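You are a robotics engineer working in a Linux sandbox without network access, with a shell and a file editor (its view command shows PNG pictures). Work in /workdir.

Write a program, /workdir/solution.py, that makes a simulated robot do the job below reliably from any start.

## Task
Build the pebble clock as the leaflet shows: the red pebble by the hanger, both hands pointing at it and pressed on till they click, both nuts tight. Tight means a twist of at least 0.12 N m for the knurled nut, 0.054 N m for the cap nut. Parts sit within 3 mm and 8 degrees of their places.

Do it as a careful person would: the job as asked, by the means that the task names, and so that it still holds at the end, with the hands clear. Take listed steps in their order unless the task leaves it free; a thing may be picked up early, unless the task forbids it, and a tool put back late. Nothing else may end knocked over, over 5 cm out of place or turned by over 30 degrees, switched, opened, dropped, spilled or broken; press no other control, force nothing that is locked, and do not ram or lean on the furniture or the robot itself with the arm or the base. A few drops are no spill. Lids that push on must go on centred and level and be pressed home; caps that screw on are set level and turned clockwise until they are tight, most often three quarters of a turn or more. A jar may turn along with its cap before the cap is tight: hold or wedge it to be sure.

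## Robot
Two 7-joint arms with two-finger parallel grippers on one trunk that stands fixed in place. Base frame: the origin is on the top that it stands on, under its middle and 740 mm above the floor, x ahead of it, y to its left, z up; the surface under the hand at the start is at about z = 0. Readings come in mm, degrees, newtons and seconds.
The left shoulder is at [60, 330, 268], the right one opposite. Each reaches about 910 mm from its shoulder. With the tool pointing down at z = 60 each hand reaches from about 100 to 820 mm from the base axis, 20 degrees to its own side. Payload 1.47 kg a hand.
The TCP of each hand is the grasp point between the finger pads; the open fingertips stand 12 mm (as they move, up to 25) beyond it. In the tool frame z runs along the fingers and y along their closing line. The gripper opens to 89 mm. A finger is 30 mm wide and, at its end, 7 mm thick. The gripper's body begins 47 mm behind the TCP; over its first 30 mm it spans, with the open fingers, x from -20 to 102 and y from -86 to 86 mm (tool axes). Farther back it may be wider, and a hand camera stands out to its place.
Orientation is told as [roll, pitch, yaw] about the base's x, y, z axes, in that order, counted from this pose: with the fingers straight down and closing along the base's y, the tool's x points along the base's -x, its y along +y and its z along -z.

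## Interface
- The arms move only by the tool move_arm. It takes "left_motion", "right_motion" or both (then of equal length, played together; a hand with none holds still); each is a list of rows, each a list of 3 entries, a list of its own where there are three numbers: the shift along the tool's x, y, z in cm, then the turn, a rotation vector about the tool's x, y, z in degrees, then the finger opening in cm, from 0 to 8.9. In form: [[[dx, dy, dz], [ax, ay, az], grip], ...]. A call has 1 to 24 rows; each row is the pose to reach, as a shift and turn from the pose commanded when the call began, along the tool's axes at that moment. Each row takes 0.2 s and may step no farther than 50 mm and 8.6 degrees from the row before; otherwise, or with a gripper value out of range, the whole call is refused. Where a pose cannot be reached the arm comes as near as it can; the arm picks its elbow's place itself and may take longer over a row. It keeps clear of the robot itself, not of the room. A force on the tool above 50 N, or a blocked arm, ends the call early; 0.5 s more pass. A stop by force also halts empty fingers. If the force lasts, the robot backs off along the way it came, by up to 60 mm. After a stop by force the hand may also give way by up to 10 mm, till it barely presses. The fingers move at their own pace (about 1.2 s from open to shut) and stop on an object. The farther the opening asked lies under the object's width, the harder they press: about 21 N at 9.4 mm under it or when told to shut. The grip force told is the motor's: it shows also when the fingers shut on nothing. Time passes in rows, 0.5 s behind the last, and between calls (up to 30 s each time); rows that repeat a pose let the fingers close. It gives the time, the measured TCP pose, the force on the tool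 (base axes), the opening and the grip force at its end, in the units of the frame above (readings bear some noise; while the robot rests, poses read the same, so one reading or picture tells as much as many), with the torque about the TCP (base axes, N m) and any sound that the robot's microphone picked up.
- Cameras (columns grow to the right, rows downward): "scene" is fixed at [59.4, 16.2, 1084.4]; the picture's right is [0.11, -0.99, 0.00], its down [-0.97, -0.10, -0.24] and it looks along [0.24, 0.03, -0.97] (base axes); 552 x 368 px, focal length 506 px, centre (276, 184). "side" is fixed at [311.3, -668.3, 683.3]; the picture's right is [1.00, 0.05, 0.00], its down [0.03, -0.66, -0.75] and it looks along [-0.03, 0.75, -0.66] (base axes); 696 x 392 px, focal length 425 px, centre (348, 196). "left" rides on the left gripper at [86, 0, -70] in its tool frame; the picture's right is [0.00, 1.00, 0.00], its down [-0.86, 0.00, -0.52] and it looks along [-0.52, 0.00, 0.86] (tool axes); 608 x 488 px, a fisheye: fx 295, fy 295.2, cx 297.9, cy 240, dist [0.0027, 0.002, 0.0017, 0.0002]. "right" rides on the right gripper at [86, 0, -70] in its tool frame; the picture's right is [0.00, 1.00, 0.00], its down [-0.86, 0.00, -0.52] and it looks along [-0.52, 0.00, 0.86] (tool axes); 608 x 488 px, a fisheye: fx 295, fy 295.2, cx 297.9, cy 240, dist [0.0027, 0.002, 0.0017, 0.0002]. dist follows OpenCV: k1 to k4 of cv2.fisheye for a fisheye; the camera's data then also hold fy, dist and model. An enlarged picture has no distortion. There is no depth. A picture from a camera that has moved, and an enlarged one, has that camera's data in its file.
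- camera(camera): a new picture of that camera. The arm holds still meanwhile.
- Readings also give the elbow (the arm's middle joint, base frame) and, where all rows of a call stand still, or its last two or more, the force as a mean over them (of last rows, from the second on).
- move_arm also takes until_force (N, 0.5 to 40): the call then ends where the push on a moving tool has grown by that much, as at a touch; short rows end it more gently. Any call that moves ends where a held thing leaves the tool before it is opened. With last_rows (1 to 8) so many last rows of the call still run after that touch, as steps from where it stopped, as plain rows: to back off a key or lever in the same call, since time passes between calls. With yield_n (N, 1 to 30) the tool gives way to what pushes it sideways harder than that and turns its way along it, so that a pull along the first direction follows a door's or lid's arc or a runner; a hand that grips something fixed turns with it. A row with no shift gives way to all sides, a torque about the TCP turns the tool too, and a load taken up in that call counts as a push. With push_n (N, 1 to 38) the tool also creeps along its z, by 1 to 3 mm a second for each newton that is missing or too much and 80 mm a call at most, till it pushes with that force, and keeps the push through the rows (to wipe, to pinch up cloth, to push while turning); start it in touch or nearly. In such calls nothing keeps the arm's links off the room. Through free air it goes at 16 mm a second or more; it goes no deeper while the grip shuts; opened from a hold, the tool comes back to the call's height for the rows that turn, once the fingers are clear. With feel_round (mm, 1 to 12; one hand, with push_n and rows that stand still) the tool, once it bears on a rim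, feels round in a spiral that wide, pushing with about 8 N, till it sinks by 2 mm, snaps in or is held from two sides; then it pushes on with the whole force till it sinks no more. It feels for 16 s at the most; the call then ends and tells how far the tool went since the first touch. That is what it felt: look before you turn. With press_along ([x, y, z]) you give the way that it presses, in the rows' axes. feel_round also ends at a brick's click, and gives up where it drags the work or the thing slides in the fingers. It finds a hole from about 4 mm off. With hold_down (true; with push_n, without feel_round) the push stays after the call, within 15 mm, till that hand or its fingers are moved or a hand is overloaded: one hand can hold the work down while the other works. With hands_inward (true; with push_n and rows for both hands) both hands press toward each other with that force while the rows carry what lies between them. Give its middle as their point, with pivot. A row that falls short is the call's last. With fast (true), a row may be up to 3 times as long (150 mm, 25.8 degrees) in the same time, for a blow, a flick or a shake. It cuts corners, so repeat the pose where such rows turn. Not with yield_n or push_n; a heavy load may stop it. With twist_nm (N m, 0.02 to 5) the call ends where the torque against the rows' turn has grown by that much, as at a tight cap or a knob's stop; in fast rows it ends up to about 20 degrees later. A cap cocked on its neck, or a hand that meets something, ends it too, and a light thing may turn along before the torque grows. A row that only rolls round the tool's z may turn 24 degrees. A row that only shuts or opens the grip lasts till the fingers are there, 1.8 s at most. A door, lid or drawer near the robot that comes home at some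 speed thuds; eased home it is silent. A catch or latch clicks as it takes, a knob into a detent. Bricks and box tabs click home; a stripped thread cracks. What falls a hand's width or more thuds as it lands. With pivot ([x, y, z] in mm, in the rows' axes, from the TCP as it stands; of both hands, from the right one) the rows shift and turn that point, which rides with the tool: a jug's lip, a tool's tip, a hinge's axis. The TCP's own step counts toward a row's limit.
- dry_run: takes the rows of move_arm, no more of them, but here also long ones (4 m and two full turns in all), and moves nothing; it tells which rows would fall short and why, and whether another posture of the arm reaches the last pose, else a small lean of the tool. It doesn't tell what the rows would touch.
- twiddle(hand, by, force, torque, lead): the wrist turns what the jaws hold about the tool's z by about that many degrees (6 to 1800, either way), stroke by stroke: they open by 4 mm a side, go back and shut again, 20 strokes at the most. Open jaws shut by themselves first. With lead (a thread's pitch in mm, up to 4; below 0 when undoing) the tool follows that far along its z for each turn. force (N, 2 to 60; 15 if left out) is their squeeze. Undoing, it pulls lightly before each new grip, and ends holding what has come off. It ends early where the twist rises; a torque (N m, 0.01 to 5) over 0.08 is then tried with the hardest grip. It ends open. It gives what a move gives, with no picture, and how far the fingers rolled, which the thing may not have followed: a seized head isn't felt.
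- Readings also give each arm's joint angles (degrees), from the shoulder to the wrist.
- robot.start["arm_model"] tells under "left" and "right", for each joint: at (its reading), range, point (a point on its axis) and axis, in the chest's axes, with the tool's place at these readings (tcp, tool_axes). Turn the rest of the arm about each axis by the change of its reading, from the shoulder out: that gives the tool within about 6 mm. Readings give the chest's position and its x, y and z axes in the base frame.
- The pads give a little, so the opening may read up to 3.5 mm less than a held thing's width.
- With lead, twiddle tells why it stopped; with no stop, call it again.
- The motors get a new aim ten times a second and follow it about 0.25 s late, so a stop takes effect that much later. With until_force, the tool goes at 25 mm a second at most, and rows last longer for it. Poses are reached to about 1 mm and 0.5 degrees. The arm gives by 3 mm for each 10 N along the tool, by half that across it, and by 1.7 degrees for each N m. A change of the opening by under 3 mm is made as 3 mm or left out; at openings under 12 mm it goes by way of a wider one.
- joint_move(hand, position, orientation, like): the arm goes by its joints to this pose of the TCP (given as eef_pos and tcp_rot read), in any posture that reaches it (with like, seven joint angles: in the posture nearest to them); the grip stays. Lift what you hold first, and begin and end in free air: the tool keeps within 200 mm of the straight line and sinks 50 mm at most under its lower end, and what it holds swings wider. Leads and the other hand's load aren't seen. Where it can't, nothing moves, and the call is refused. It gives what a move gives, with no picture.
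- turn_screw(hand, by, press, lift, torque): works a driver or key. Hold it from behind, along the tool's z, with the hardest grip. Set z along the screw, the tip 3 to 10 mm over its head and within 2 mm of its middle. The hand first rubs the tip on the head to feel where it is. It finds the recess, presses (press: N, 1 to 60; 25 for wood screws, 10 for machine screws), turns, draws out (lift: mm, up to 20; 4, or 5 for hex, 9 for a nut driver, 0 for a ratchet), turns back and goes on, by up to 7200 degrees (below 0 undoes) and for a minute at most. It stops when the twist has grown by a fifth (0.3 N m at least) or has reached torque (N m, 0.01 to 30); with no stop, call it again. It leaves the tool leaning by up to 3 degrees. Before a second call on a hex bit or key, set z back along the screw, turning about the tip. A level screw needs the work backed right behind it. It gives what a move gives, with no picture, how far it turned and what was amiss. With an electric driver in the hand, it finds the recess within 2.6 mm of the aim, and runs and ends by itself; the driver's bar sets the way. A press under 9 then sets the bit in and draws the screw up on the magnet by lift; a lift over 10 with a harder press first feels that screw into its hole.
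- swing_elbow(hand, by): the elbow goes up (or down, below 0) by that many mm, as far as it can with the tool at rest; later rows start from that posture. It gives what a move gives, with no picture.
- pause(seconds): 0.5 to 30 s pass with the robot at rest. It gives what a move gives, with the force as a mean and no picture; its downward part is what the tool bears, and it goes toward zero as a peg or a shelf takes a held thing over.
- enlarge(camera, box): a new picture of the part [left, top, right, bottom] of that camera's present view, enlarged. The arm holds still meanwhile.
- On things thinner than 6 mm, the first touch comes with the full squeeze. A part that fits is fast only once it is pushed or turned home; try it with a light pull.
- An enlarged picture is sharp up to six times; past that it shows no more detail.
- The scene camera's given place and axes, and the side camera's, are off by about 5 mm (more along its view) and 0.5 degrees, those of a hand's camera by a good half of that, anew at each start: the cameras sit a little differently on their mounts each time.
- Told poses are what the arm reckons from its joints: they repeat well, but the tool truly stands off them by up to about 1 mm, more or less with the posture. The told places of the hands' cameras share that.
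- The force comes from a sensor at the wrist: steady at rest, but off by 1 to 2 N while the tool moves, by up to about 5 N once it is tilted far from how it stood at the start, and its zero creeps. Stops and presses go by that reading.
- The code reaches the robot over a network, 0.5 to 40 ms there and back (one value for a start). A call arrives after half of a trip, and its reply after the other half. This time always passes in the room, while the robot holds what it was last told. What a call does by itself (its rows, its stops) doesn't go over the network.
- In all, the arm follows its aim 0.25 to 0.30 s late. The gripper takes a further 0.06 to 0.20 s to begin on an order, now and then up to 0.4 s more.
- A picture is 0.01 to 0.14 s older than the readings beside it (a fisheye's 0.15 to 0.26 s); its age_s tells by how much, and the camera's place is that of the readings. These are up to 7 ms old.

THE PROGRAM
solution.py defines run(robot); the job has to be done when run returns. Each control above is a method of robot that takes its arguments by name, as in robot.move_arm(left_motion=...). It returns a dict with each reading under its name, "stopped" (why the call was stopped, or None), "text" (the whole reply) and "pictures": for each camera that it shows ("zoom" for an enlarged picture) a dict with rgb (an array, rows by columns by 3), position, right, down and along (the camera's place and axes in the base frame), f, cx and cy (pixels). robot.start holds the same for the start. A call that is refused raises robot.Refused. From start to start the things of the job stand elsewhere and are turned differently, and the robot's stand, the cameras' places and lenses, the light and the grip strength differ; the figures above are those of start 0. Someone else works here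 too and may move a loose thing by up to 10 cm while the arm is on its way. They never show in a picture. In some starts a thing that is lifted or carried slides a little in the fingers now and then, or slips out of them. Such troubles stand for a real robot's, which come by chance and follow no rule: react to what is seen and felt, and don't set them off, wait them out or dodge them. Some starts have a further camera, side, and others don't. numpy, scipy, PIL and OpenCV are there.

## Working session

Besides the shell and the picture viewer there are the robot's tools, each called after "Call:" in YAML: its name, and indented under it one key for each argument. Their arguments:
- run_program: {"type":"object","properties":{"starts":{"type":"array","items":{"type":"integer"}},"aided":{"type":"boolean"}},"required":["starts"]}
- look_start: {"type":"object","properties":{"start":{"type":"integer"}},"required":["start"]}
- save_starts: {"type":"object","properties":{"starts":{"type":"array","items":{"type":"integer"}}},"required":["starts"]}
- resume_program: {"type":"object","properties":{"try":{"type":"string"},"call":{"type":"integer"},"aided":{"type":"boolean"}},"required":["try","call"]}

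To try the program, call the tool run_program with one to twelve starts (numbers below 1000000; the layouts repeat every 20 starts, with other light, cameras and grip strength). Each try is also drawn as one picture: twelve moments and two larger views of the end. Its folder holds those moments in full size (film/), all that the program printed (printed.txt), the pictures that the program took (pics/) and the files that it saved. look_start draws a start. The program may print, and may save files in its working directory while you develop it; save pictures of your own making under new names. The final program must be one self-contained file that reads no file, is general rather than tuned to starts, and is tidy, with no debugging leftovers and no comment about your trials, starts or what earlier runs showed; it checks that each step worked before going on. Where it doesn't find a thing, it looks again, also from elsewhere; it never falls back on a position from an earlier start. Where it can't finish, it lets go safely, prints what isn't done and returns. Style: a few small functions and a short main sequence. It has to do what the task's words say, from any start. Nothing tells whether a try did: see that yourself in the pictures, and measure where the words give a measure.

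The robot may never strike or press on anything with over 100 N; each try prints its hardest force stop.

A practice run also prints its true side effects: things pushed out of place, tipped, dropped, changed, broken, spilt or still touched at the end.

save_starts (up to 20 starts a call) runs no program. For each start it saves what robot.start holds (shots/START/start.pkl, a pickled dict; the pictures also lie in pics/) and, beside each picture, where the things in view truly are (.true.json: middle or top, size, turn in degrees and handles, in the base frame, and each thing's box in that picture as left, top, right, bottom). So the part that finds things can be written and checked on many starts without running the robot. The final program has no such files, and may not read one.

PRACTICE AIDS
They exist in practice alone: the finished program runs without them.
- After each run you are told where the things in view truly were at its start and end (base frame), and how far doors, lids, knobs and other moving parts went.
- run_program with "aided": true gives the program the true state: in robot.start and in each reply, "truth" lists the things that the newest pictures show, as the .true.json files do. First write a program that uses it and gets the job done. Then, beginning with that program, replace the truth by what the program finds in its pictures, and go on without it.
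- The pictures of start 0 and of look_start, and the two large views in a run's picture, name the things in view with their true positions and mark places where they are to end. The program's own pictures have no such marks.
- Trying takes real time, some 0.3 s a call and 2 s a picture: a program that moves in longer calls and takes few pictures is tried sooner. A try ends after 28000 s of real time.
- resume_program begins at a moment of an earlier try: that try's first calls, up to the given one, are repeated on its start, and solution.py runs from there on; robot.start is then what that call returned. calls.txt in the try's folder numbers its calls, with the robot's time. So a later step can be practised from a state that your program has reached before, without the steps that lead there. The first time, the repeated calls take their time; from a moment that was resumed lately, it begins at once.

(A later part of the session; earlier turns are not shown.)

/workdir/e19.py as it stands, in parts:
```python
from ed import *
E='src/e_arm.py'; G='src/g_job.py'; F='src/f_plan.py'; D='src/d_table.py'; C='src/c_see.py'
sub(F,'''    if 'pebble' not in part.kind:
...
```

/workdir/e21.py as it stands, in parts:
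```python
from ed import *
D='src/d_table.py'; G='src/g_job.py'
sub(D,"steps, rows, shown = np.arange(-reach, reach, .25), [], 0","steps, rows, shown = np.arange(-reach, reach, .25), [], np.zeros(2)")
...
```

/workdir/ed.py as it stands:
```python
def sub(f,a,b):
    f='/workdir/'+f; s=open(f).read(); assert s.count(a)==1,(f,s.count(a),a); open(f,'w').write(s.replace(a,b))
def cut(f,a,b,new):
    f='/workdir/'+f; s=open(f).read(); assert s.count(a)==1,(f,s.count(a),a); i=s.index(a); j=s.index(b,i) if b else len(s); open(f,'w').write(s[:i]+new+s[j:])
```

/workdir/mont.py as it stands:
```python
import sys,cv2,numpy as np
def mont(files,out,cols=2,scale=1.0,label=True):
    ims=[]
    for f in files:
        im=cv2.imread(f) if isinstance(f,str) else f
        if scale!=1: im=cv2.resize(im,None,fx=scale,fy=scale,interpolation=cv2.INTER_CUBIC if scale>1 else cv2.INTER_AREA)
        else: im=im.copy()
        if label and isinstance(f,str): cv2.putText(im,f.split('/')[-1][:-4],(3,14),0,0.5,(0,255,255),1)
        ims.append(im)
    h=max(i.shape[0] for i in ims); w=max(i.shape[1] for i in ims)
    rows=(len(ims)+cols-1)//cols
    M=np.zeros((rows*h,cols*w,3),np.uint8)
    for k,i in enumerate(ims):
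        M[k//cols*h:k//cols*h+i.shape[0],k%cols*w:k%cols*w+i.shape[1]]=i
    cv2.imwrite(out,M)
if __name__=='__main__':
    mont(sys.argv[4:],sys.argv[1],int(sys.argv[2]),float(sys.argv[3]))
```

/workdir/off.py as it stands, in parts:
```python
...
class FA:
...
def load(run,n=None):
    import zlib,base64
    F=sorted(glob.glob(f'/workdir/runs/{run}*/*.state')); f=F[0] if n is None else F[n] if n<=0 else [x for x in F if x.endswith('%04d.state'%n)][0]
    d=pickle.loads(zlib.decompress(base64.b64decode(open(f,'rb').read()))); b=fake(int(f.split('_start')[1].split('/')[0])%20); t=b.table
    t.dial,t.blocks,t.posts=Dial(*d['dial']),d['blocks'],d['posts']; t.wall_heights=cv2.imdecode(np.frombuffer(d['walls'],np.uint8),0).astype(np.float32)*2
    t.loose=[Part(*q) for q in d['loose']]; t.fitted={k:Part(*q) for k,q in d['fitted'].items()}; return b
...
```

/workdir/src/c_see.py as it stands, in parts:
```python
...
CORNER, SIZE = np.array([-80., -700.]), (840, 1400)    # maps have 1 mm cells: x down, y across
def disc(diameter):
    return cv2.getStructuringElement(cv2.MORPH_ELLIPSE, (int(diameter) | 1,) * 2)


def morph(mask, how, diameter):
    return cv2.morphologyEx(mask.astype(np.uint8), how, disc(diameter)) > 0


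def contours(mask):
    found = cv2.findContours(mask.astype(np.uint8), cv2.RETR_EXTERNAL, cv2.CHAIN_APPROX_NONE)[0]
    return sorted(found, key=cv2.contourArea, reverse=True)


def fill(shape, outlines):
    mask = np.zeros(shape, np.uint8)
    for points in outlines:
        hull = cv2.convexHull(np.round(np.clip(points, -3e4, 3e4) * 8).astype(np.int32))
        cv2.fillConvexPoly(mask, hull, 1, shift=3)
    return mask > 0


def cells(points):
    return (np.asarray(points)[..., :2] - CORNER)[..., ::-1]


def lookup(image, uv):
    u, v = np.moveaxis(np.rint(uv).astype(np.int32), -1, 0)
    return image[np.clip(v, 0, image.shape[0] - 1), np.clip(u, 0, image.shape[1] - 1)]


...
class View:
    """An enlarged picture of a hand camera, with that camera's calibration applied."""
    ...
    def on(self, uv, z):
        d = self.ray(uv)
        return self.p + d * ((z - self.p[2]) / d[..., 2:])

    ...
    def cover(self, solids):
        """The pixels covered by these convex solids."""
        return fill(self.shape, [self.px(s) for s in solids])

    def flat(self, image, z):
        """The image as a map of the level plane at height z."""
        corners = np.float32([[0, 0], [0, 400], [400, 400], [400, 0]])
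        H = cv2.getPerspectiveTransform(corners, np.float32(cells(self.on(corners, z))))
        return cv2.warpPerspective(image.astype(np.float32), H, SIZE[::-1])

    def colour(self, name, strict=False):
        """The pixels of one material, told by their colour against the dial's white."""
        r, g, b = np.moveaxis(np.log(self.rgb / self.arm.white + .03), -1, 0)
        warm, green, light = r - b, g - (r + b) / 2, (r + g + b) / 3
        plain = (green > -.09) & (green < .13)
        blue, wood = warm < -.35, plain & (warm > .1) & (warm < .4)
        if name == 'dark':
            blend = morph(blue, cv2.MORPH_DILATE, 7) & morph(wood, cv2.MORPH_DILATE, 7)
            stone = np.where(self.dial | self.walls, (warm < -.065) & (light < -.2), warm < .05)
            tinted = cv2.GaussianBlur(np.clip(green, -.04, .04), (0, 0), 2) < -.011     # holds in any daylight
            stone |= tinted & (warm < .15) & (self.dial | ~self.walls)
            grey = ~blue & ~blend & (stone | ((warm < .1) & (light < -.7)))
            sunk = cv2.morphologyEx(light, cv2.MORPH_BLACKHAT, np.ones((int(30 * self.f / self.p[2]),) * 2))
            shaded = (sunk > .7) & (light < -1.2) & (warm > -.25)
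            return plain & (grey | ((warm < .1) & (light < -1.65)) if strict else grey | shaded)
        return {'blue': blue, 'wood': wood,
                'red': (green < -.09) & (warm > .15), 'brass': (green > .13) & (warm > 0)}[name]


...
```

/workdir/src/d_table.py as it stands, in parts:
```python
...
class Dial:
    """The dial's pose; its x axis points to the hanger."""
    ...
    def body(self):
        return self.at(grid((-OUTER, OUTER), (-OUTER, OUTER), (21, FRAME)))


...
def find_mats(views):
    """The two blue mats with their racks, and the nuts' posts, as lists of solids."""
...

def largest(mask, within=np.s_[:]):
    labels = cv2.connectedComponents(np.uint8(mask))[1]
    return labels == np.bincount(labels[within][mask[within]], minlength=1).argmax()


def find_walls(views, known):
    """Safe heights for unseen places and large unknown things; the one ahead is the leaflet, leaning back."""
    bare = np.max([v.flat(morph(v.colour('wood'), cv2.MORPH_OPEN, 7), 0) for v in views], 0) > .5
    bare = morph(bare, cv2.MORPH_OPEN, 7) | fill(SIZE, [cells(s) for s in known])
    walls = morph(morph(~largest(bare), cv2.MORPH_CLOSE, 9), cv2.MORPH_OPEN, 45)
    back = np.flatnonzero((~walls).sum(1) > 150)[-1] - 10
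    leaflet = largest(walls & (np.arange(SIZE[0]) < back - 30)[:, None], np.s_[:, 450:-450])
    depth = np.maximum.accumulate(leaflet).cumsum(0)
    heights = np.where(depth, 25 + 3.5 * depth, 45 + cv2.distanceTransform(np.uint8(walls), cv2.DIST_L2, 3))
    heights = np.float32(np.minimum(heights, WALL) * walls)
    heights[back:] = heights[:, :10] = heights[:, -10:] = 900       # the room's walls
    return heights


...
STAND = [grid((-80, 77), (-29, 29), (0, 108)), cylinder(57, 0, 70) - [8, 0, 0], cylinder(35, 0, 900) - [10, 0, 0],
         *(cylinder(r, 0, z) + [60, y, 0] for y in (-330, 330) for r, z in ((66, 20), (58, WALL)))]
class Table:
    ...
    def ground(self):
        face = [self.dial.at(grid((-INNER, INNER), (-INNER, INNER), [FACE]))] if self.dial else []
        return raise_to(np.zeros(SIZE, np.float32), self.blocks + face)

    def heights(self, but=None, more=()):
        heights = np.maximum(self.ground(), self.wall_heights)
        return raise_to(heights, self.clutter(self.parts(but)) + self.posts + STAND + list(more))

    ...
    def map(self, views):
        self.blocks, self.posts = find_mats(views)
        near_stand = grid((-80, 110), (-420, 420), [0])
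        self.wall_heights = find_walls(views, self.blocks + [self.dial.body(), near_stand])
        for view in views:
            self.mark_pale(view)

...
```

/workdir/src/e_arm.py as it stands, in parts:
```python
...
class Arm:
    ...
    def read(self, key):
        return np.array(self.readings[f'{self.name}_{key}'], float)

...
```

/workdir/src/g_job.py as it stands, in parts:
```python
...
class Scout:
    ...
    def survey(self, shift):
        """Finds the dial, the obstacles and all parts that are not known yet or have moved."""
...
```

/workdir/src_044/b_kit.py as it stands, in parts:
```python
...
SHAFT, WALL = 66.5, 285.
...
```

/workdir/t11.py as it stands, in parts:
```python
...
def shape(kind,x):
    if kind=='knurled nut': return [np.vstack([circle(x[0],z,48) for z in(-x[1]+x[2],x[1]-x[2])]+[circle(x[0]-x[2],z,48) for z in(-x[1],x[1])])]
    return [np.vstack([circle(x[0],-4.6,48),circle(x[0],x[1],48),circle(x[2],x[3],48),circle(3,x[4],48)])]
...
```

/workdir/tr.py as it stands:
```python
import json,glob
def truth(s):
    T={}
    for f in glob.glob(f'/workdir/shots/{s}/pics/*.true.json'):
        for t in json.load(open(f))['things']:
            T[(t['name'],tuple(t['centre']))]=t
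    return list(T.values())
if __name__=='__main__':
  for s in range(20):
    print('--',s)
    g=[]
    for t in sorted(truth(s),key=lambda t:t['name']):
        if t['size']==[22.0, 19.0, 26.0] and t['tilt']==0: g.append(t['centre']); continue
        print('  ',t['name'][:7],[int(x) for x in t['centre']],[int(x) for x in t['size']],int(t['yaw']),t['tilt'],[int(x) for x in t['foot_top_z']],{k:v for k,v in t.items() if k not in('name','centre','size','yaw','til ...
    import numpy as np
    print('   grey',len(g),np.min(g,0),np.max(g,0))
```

```bash
cd /workdir && ls runs/045_start79/*survey* | head -3; cat > /tmp/v.py <<'EOF'
from off import *
b=load('045_start79'); t=b.table
im=cv2.imread(sorted(glob.glob('runs/045_start79/*survey.jpg'))[0]); h=im.shape[0]
im=np.vstack([im[:,:4*h],im[:,4*h:]]); im=cv2.resize(im,(1400,700),interpolation=cv2.INTER_AREA)
H=t.heights(); m=cv2.applyColorMap(np.uint8(np.clip(H,0,255)),cv2.COLORMAP_JET)[::-1,::-1]
cv2.imwrite('/tmp/m.png',np.vstack([im,cv2.resize(m,(1400,840))[::2]]))
print([a.white for a in b.arms])
EOF
PYTHONPATH=. python3 /tmp/v.py
```

```text
runs/045_start79/0085_survey.jpg
runs/045_start79/0364_survey.jpg
runs/045_start79/0587_survey.jpgTraceback (most recent call last):
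  File "/tmp/v.py", line 1, in <module>
    from off import *
  File "/workdir/off.py", line 2, in <module>
    exec(''.join(open(f).read() for f in sorted(glob.glob('/workdir/src/[a-g]_*.py'))))
    ~~~~^^^^^^^^^^^^^^^^^^^^^^^^^^^^^^^^^^^^^^^^^^^^^^^^^^^^^^^^^^^^^^^^^^^^^^^^^^^^^^^
  File "<string>", line 7, in <module>
ModuleNotFoundError: No module named 'cv2'
```

View /tmp/m.png

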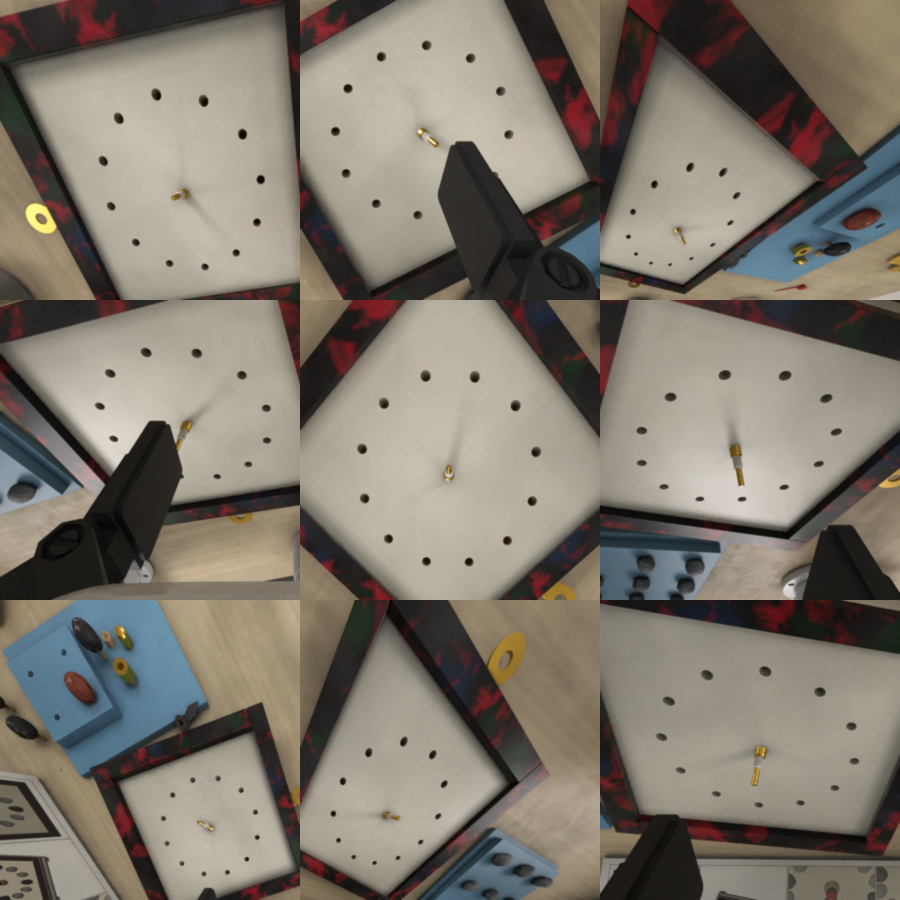

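```bash
cd /workdir && cp /tmp/v.py v1.py && python3 v1.py
```

```text
[array([200., 200., 200.]), array([200., 200., 200.])]
```

View /tmp/m.png

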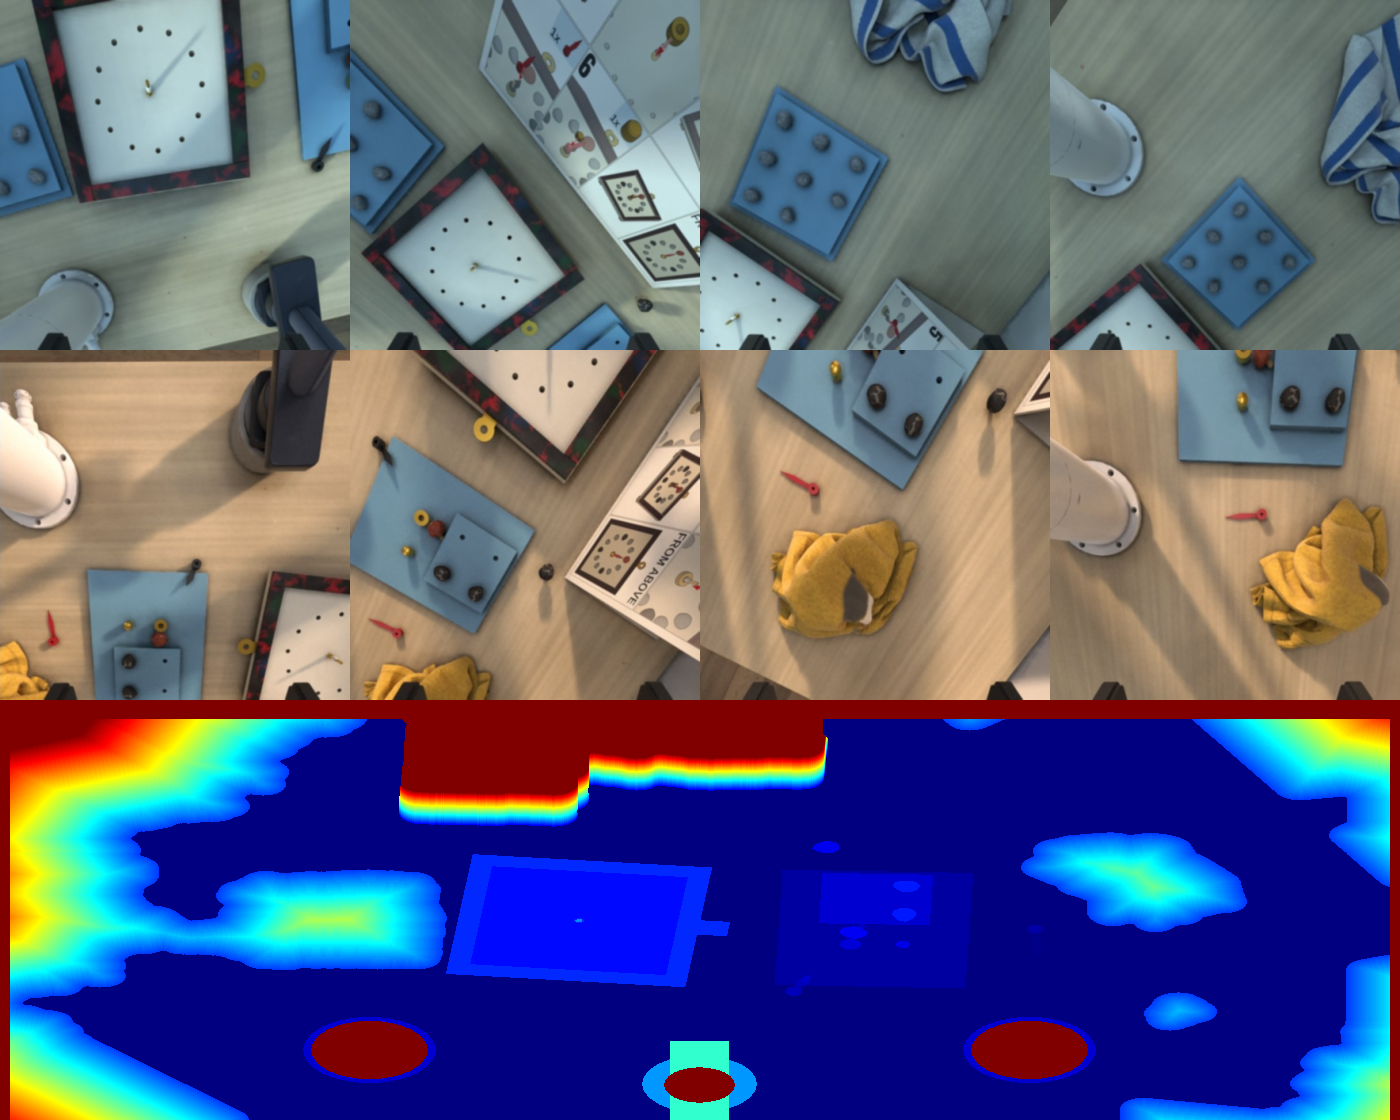

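```bash
cd /workdir && cat >> off.py <<'EOF'

def first_survey(run):
    import json,zlib,base64
    d=glob.glob(f'/workdir/runs/{run}')[0]; st=pickle.loads(zlib.decompress(base64.b64decode(open(sorted(glob.glob(d+'/*.state'))[0],'rb').read())))
    arms=[FA(),FA()]
    for a,x in zip(arms,st['arms']): a.mount,a.bias,a.white=x[:3]
    V=[]
    for k,z in enumerate(sorted(glob.glob(d+'/pics/*_zoom.json'),key=lambda s:int(s.split('/')[-1].split('_')[0]))[:8]):
        c=json.load(open(z)); c['rgb']=cv2.imread(z[:-4]+'png')[:,:,::-1]; a=arms[k//4]
        A=np.array([c['right'],c['down'],c['along']]).T
        # the tool pose is only roughly known from the picture: hide the lower rim
        a.solids=lambda:[]; v=View(c,a); v.hidden[-36:]=True; V.append(v)
    return V,Dial(*st['dial']),arms
EOF
cat > t41.py <<'EOF'
from off import *
V,dial,arms=first_survey(sys.argv[1]); print([a.white for a in arms])
T=[]
for v in V:
    r,g,b=np.moveaxis(np.log(v.rgb/v.arm.white+.03),-1,0); warm=r-b; green=g-(r+b)/2
    m=np.zeros((*v.shape,3),np.uint8); m[v.colour('blue')]=(255,100,0); m[v.colour('wood')]=(80,160,200); m[v.colour('dark',True)]=(0,255,0)
    T.append(np.vstack([cv2.resize(x,(200,200),interpolation=cv2.INTER_AREA) for x in (np.uint8(np.clip(v.rgb/v.arm.white*200,0,255))[:,:,::-1],m,cv2.applyColorMap(np.uint8(np.clip(128+warm*160,0,255)),cv2.COLORMAP_JET),cv2.applyColorMap(np.uint8(np.clip(128+green*1280,0,255)),cv2.COLORMAP_JET))]))
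cv2.imwrite('/tmp/m.png',np.hstack(T))
bl,po=find_mats(V); print([b.mean(0).round() for b in bl])
EOF
python3 t41.py 045_start79
```

```text
[array([166.92442, 194.98047, 199.91655], dtype=float32), array([216.892  , 193.57993, 169.85852], dtype=float32)]
[array([ 302., -174.,    4.]), array([ 362., -176.,   10.]), array([320., 360.,   4.]), array([320., 360.,  10.])]
```

View /tmp/m.png

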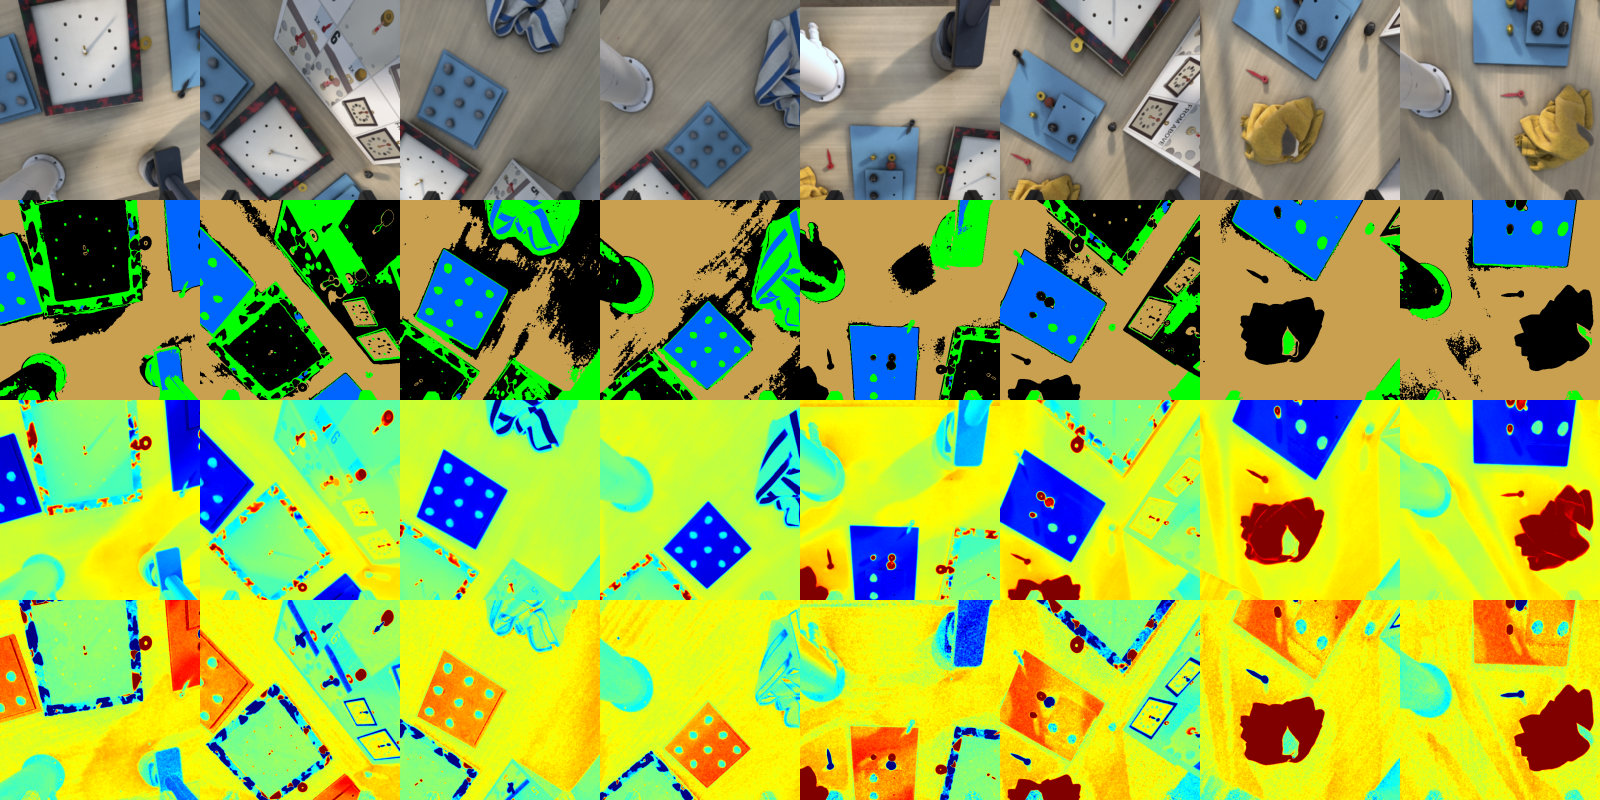

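```bash
cd /workdir && cat > t42.py <<'EOF'
from off import *
for d in sorted(glob.glob('runs/04[245]_start*')):
    run=d[5:]; V,dial,arms=first_survey(run); t=load(run).table
    H=cv2.dilate(t.heights(),disc(41)); out=[]
    for a in arms:
        G=[];Wm=[]
        for v in V:
            if v.arm is not a: continue
            r,g,b=np.moveaxis(np.log(v.rgb/v.arm.white+.03),-1,0); warm=r-b; green=cv2.GaussianBlur(g-(r+b)/2,(0,0),2)
            P=v.on(np.indices(v.shape[::-1]).T,0); ok=(lookup(H,cells(P))==0)&~v.hidden&(P[...,0]>120)&(P[...,0]<470)&(abs(P[...,1])<520)&~morph(v.cover([dial.body()]+STAND),cv2.MORPH_DILATE,25)
            G.append(green[ok]);Wm.append(warm[ok])
        out.append('g%s w%s'%((np.percentile(np.hstack(G),[2,10,50,98])*1000).round().astype(int),(np.percentile(np.hstack(Wm),[2,50,98])*100).round().astype(int)))
    print(run[2:],*out)
EOF
python3 t42.py
```

```text
2_start0 g[17 20 26 35] w[13 16 21] g[15 18 24 33] w[14 17 22]
2_start1 g[18 21 26 32] w[18 19 21] g[18 21 26 35] w[16 19 22]
2_start10 g[13 16 26 37] w[18 21 27] g[20 29 35 41] w[17 19 24]
2_start13 g[18 20 25 34] w[18 20 23] g[19 22 27 34] w[17 20 24]
2_start2 g[17 19 23 29] w[16 18 20] g[14 16 19 27] w[15 17 19]
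2_start5 g[20 22 26 33] w[16 18 20] g[19 21 24 33] w[16 17 20]
2_start7 g[18 20 24 32] w[17 20 21] g[20 24 29 34] w[17 19 21]
2_start8 g[20 23 29 37] w[16 18 21] g[16 18 21 29] w[15 17 20]
4_start23 g[17 19 25 36] w[16 19 22] g[14 16 21 29] w[14 16 19]
4_start25 g[20 22 28 36] w[19 25 28] g[19 23 29 37] w[15 20 28]
4_start29 g[17 20 25 32] w[15 17 20] g[15 17 20 26] w[15 17 19]
4_start30 g[20 23 27 37] w[18 20 23] g[21 24 29 37] w[17 19 23]
4_start31 g[18 22 26 34] w[18 20 22] g[21 24 29 36] w[18 20 23]
4_start32 g[16 18 24 33] w[13 19 24] g[18 21 25 32] w[13 16 22]
4_start34 g[21 24 27 34] w[17 19 21] g[19 21 26 34] w[16 18 21]
4_start35 g[14 17 23 35] w[16 18 21] g[16 19 24 35] w[16 18 21]
4_start36 g[11 15 23 35] w[16 19 23] g[12 15 21 35] w[16 18 22]
4_start37 g[18 21 26 35] w[16 18 21] g[17 19 23 31] w[15 17 20]
4_start38 g[28 30 35 43] w[18 21 24] g[19 22 27 35] w[16 19 22]
4_start39 g[21 24 28 35] w[10 14 23] g[15 19 24 32] w[10 14 22]
5_start39 g[25 27 31 38] w[10 13 19] g[17 20 26 33] w[10 14 21]
5_start40 g[18 21 25 30] w[16 18 21] g[16 18 22 29] w[16 17 20]
5_start41 g[18 23 29 39] w[18 22 25] g[19 23 29 37] w[16 19 22]
5_start42 g[21 23 29 37] w[17 19 22] g[16 18 23 31] w[15 17 20]
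5_start44 g[12 14 21 30] w[15 17 20] g[16 17 20 25] w[15 16 18]
5_start46 g[24 28 35 46] w[20 23 26] g[19 22 28 36] w[14 18 22]
5_start47 g[23 25 30 40] w[17 23 26] g[-11  18  25  34] w[-1 17 21]
5_start48 g[ 8 11 20 34] w[11 16 21] g[19 22 27 34] w[16 19 23]
5_start51 g[21 23 27 38] w[16 20 26] g[17 24 30 36] w[15 19 27]
5_start53 g[21 26 32 38] w[17 19 21] g[16 18 24 32] w[16 17 20]
5_start59 g[17 20 25 34] w[16 18 22] g[19 22 27 35] w[16 18 22]
5_start79 g[17 19 22 30] w[ 8 12 22] g[15 19 26 37] w[10 19 27]
```

```bash
cd /workdir && cp -r src src_045 && cat > e22.py <<'EOF'
from ed import *
cut('src/c_see.py',"        plain = (green > -.09)","            grey = ~blue",'''        tint = cv2.GaussianBlur(np.clip(green, -.04, .04), (0, 0), 2)       # alike in sun and shade
        plain, yellow = (green > -.09) & (green < .13), warm + 4 * tint
        blue, wood = warm < -.35, plain & (yellow > .125) & (warm > 0) & (warm < .4)
        if name == 'dark':
            blend = morph(blue, cv2.MORPH_DILATE, 7) & morph(wood, cv2.MORPH_DILATE, 7)
            stone = np.where(self.dial | self.walls, (warm < -.065) & (light < -.2), yellow < .07)
            stone |= (tint < -.011) & (warm < .15) & (self.dial | ~self.walls)
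''')
sub('src/d_table.py','''    bare = morph(bare, cv2.MORPH_OPEN, 7) | fill(SIZE, [cells(s) for s in known])
    walls = morph(morph(~largest(bare), cv2.MORPH_CLOSE, 9), cv2.MORPH_OPEN, 45)
''','''    known = fill(SIZE, [cells(s) for s in known])
    walls = ~largest(morph(bare, cv2.MORPH_OPEN, 7) | known) & ~known
    walls = morph(morph(walls, cv2.MORPH_CLOSE, 9), cv2.MORPH_OPEN, 45)
''')
EOF
python3 e22.py; cat > t43.py <<'EOF'
from off import *
T=[]
for d in sorted(glob.glob('runs/04[245]_start*')):
    run=d[5:]; V,dial,arms=first_survey(run); t=load(run).table; old=t.wall_heights.copy(); t.map(V)
    m=np.zeros((*SIZE,3),np.uint8); m[...,2]=(old>0)*160; m[...,1]=(t.wall_heights>0)*160; m[t.wall_heights>=WALL]+=np.uint8([90,60,60]); m[t.ground()>0]=(200,100,0)
    T.append(cv2.putText(cv2.resize(m[::-1,::-1],(350,210),interpolation=cv2.INTER_AREA),run[2:],(130,200),0,.5,(255,255,255),1))
cv2.imwrite('/tmp/m.png',np.vstack([np.hstack(T[k:k+4]) for k in range(0,32,4)]))
EOF
python3 t43.py
```

```text
(no output)
```

View /tmp/m.png

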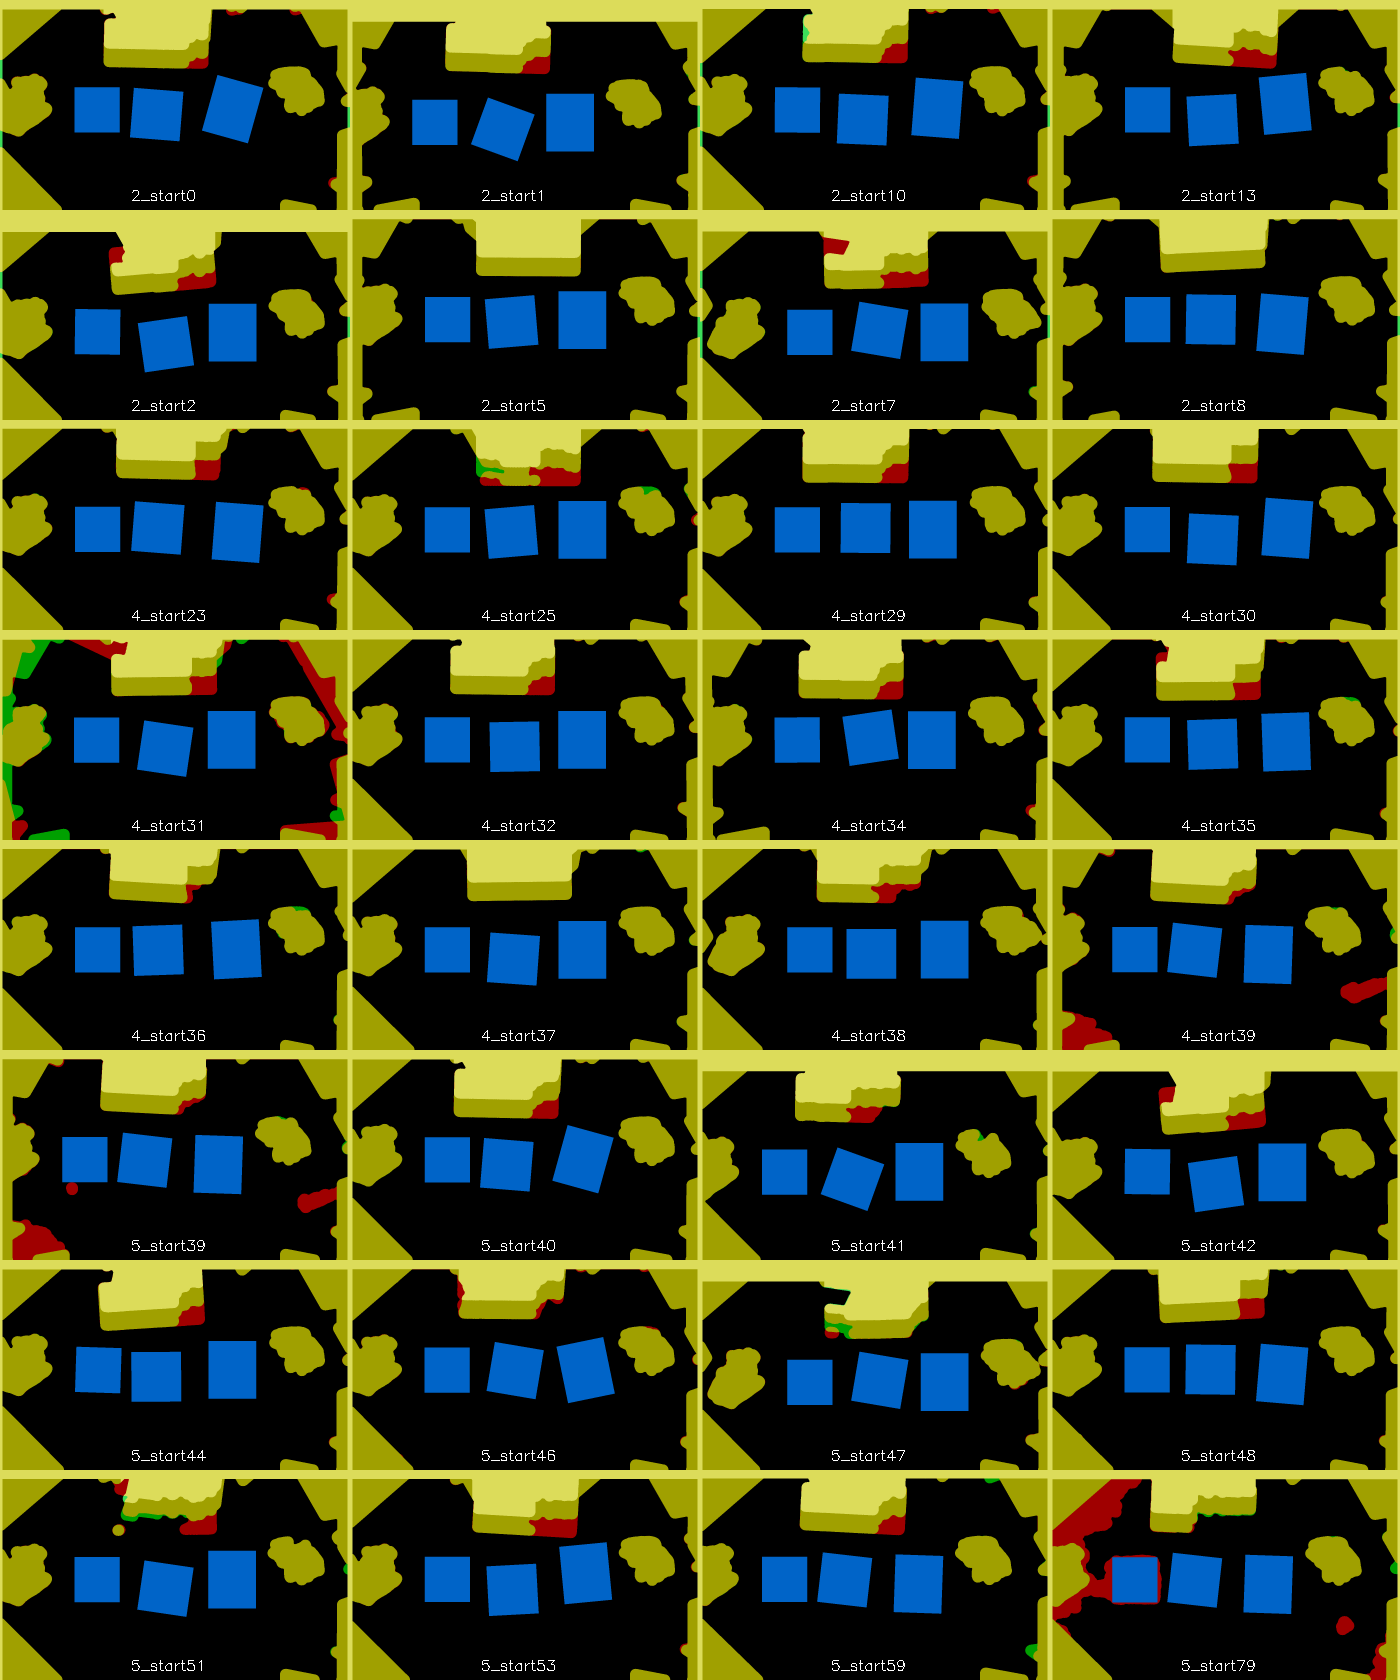

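```bash
cd /workdir && cat > t44.py <<'EOF'
from off import *
R=[]
for run in sys.argv[1:]:
    V,dial,arms=first_survey(run); row=[]
    for v in (V[1],V[5]):
        r,g,b=np.moveaxis(np.log(v.rgb/v.arm.white+.03),-1,0); warm=r-b; green=cv2.GaussianBlur(np.clip(g-(r+b)/2,-.04,.04),(0,0),2)
        ims=[np.uint8(np.clip(v.rgb/v.arm.white*200,0,255))[:,:,::-1],cv2.applyColorMap(np.uint8(np.clip(warm*800,0,255)),cv2.COLORMAP_JET),cv2.applyColorMap(np.uint8(np.clip(128+green*3200,0,255)),cv2.COLORMAP_JET)]
        row+=[cv2.resize(np.uint8(v.flat(im,0))[480:800,400:1100][::-1,::-1],(490,224),interpolation=cv2.INTER_AREA) for im in ims]
    R+=[np.hstack(row[:3]),np.hstack(row[3:])]
cv2.imwrite('/tmp/m.png',np.vstack(R))
EOF
python3 t44.py 045_start51 045_start41 044_start25
```

```text
(no output)
```

View /tmp/m.png

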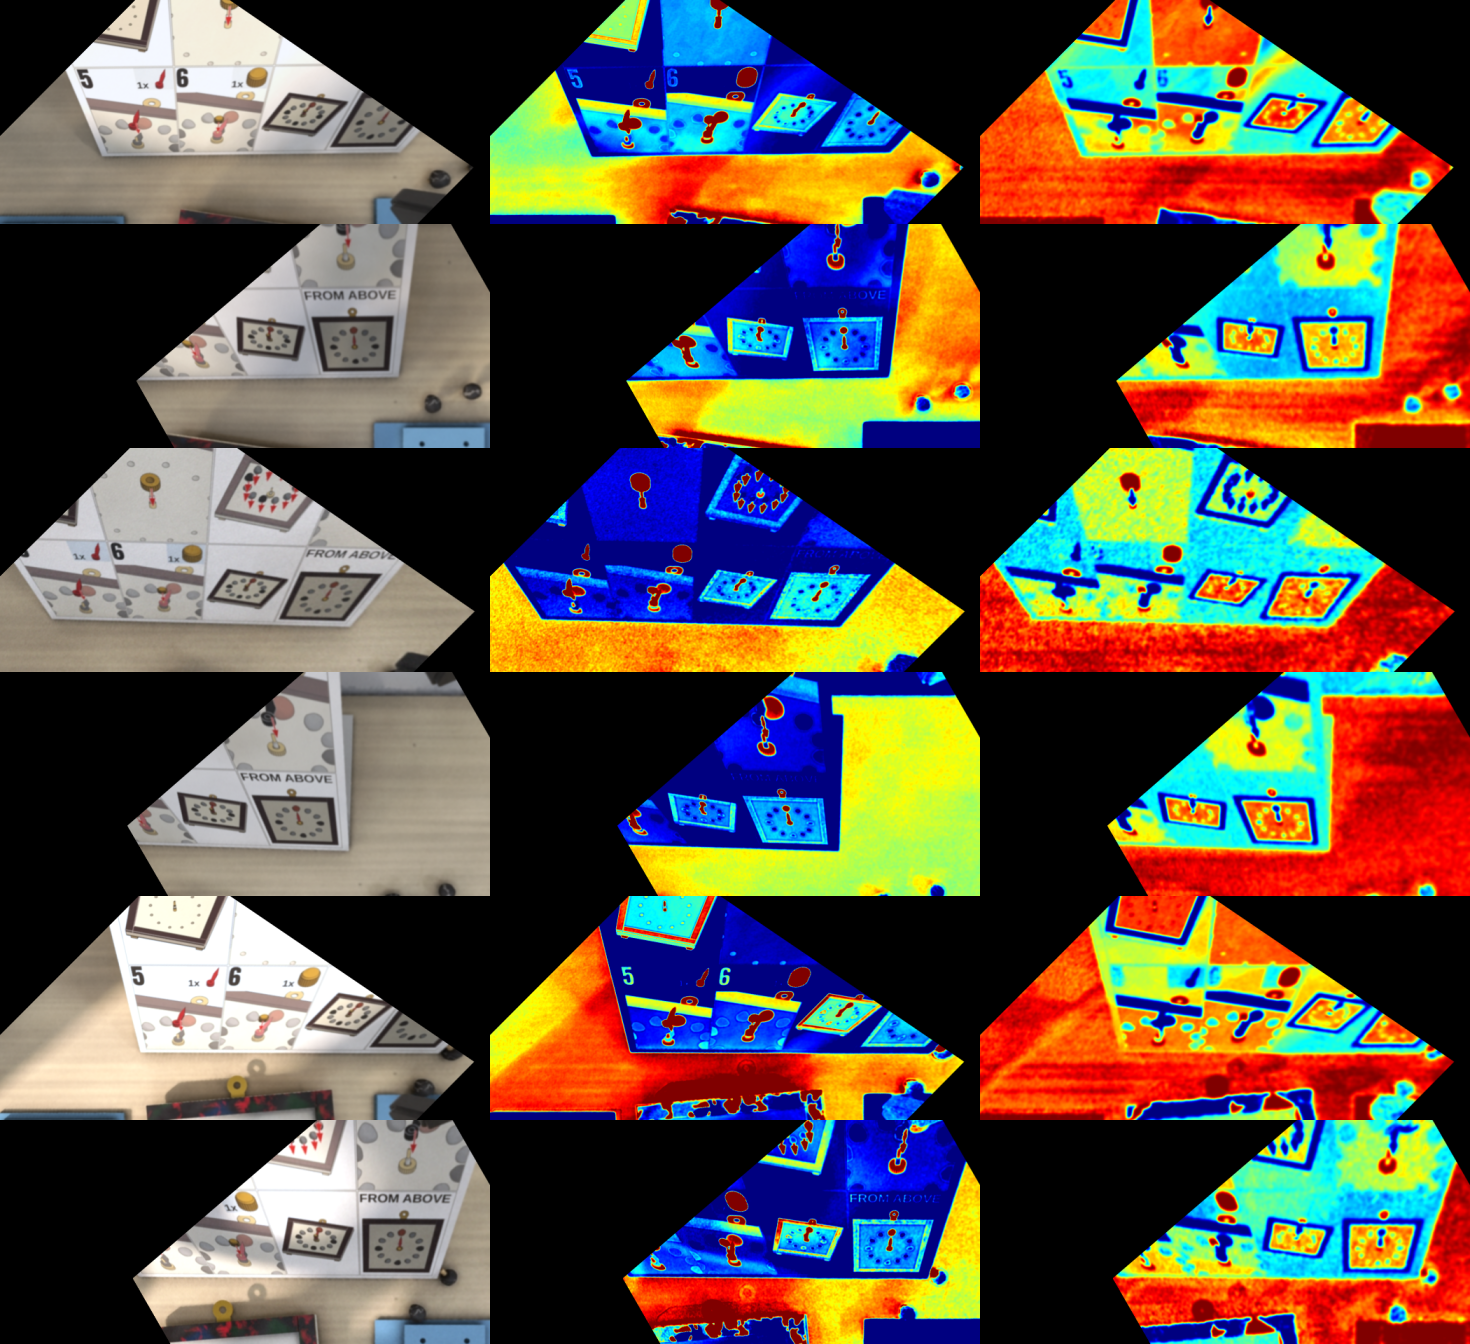

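```bash
cd /workdir && cat > e23.py <<'EOF'
from ed import *
cut('src/d_table.py',"def largest(mask","    back = np.flatnonzero",'''def bare_table(view, known):
    """The wood in a view that adjoins the known things, which wood-coloured pictures on the leaflet do not."""
    cores = view.flat(morph(view.colour('wood'), cv2.MORPH_ERODE, 7), 0) > .5
    labels = cv2.connectedComponents(np.uint8(cores | morph(known, cv2.MORPH_DILATE, 15)))[1]
    return morph(cores & np.isin(labels, labels[known]), cv2.MORPH_DILATE, 5)


def find_walls(views, known):
    """Safe heights for unseen places and large unknown things; the one ahead is the leaflet, leaning back."""
    known = fill(SIZE, [cells(s) for s in known])
    walls = ~np.any([known] + [bare_table(view, known) for view in views], 0)
    walls = morph(morph(walls, cv2.MORPH_CLOSE, 9), cv2.MORPH_OPEN, 45)
''')
cut('src/d_table.py',"    leaflet = largest(","    depth = np",'''    ahead = contours(walls & (np.arange(SIZE[0]) < back - 30)[:, None])
    leaflet = fill(SIZE, [max(ahead, key=lambda c: np.sum(abs(c[:, 0, 0] + CORNER[1]) < 250))])
    walls |= leaflet
''')
EOF
python3 e23.py; python3 t43.py
```

```text
(no output)
```

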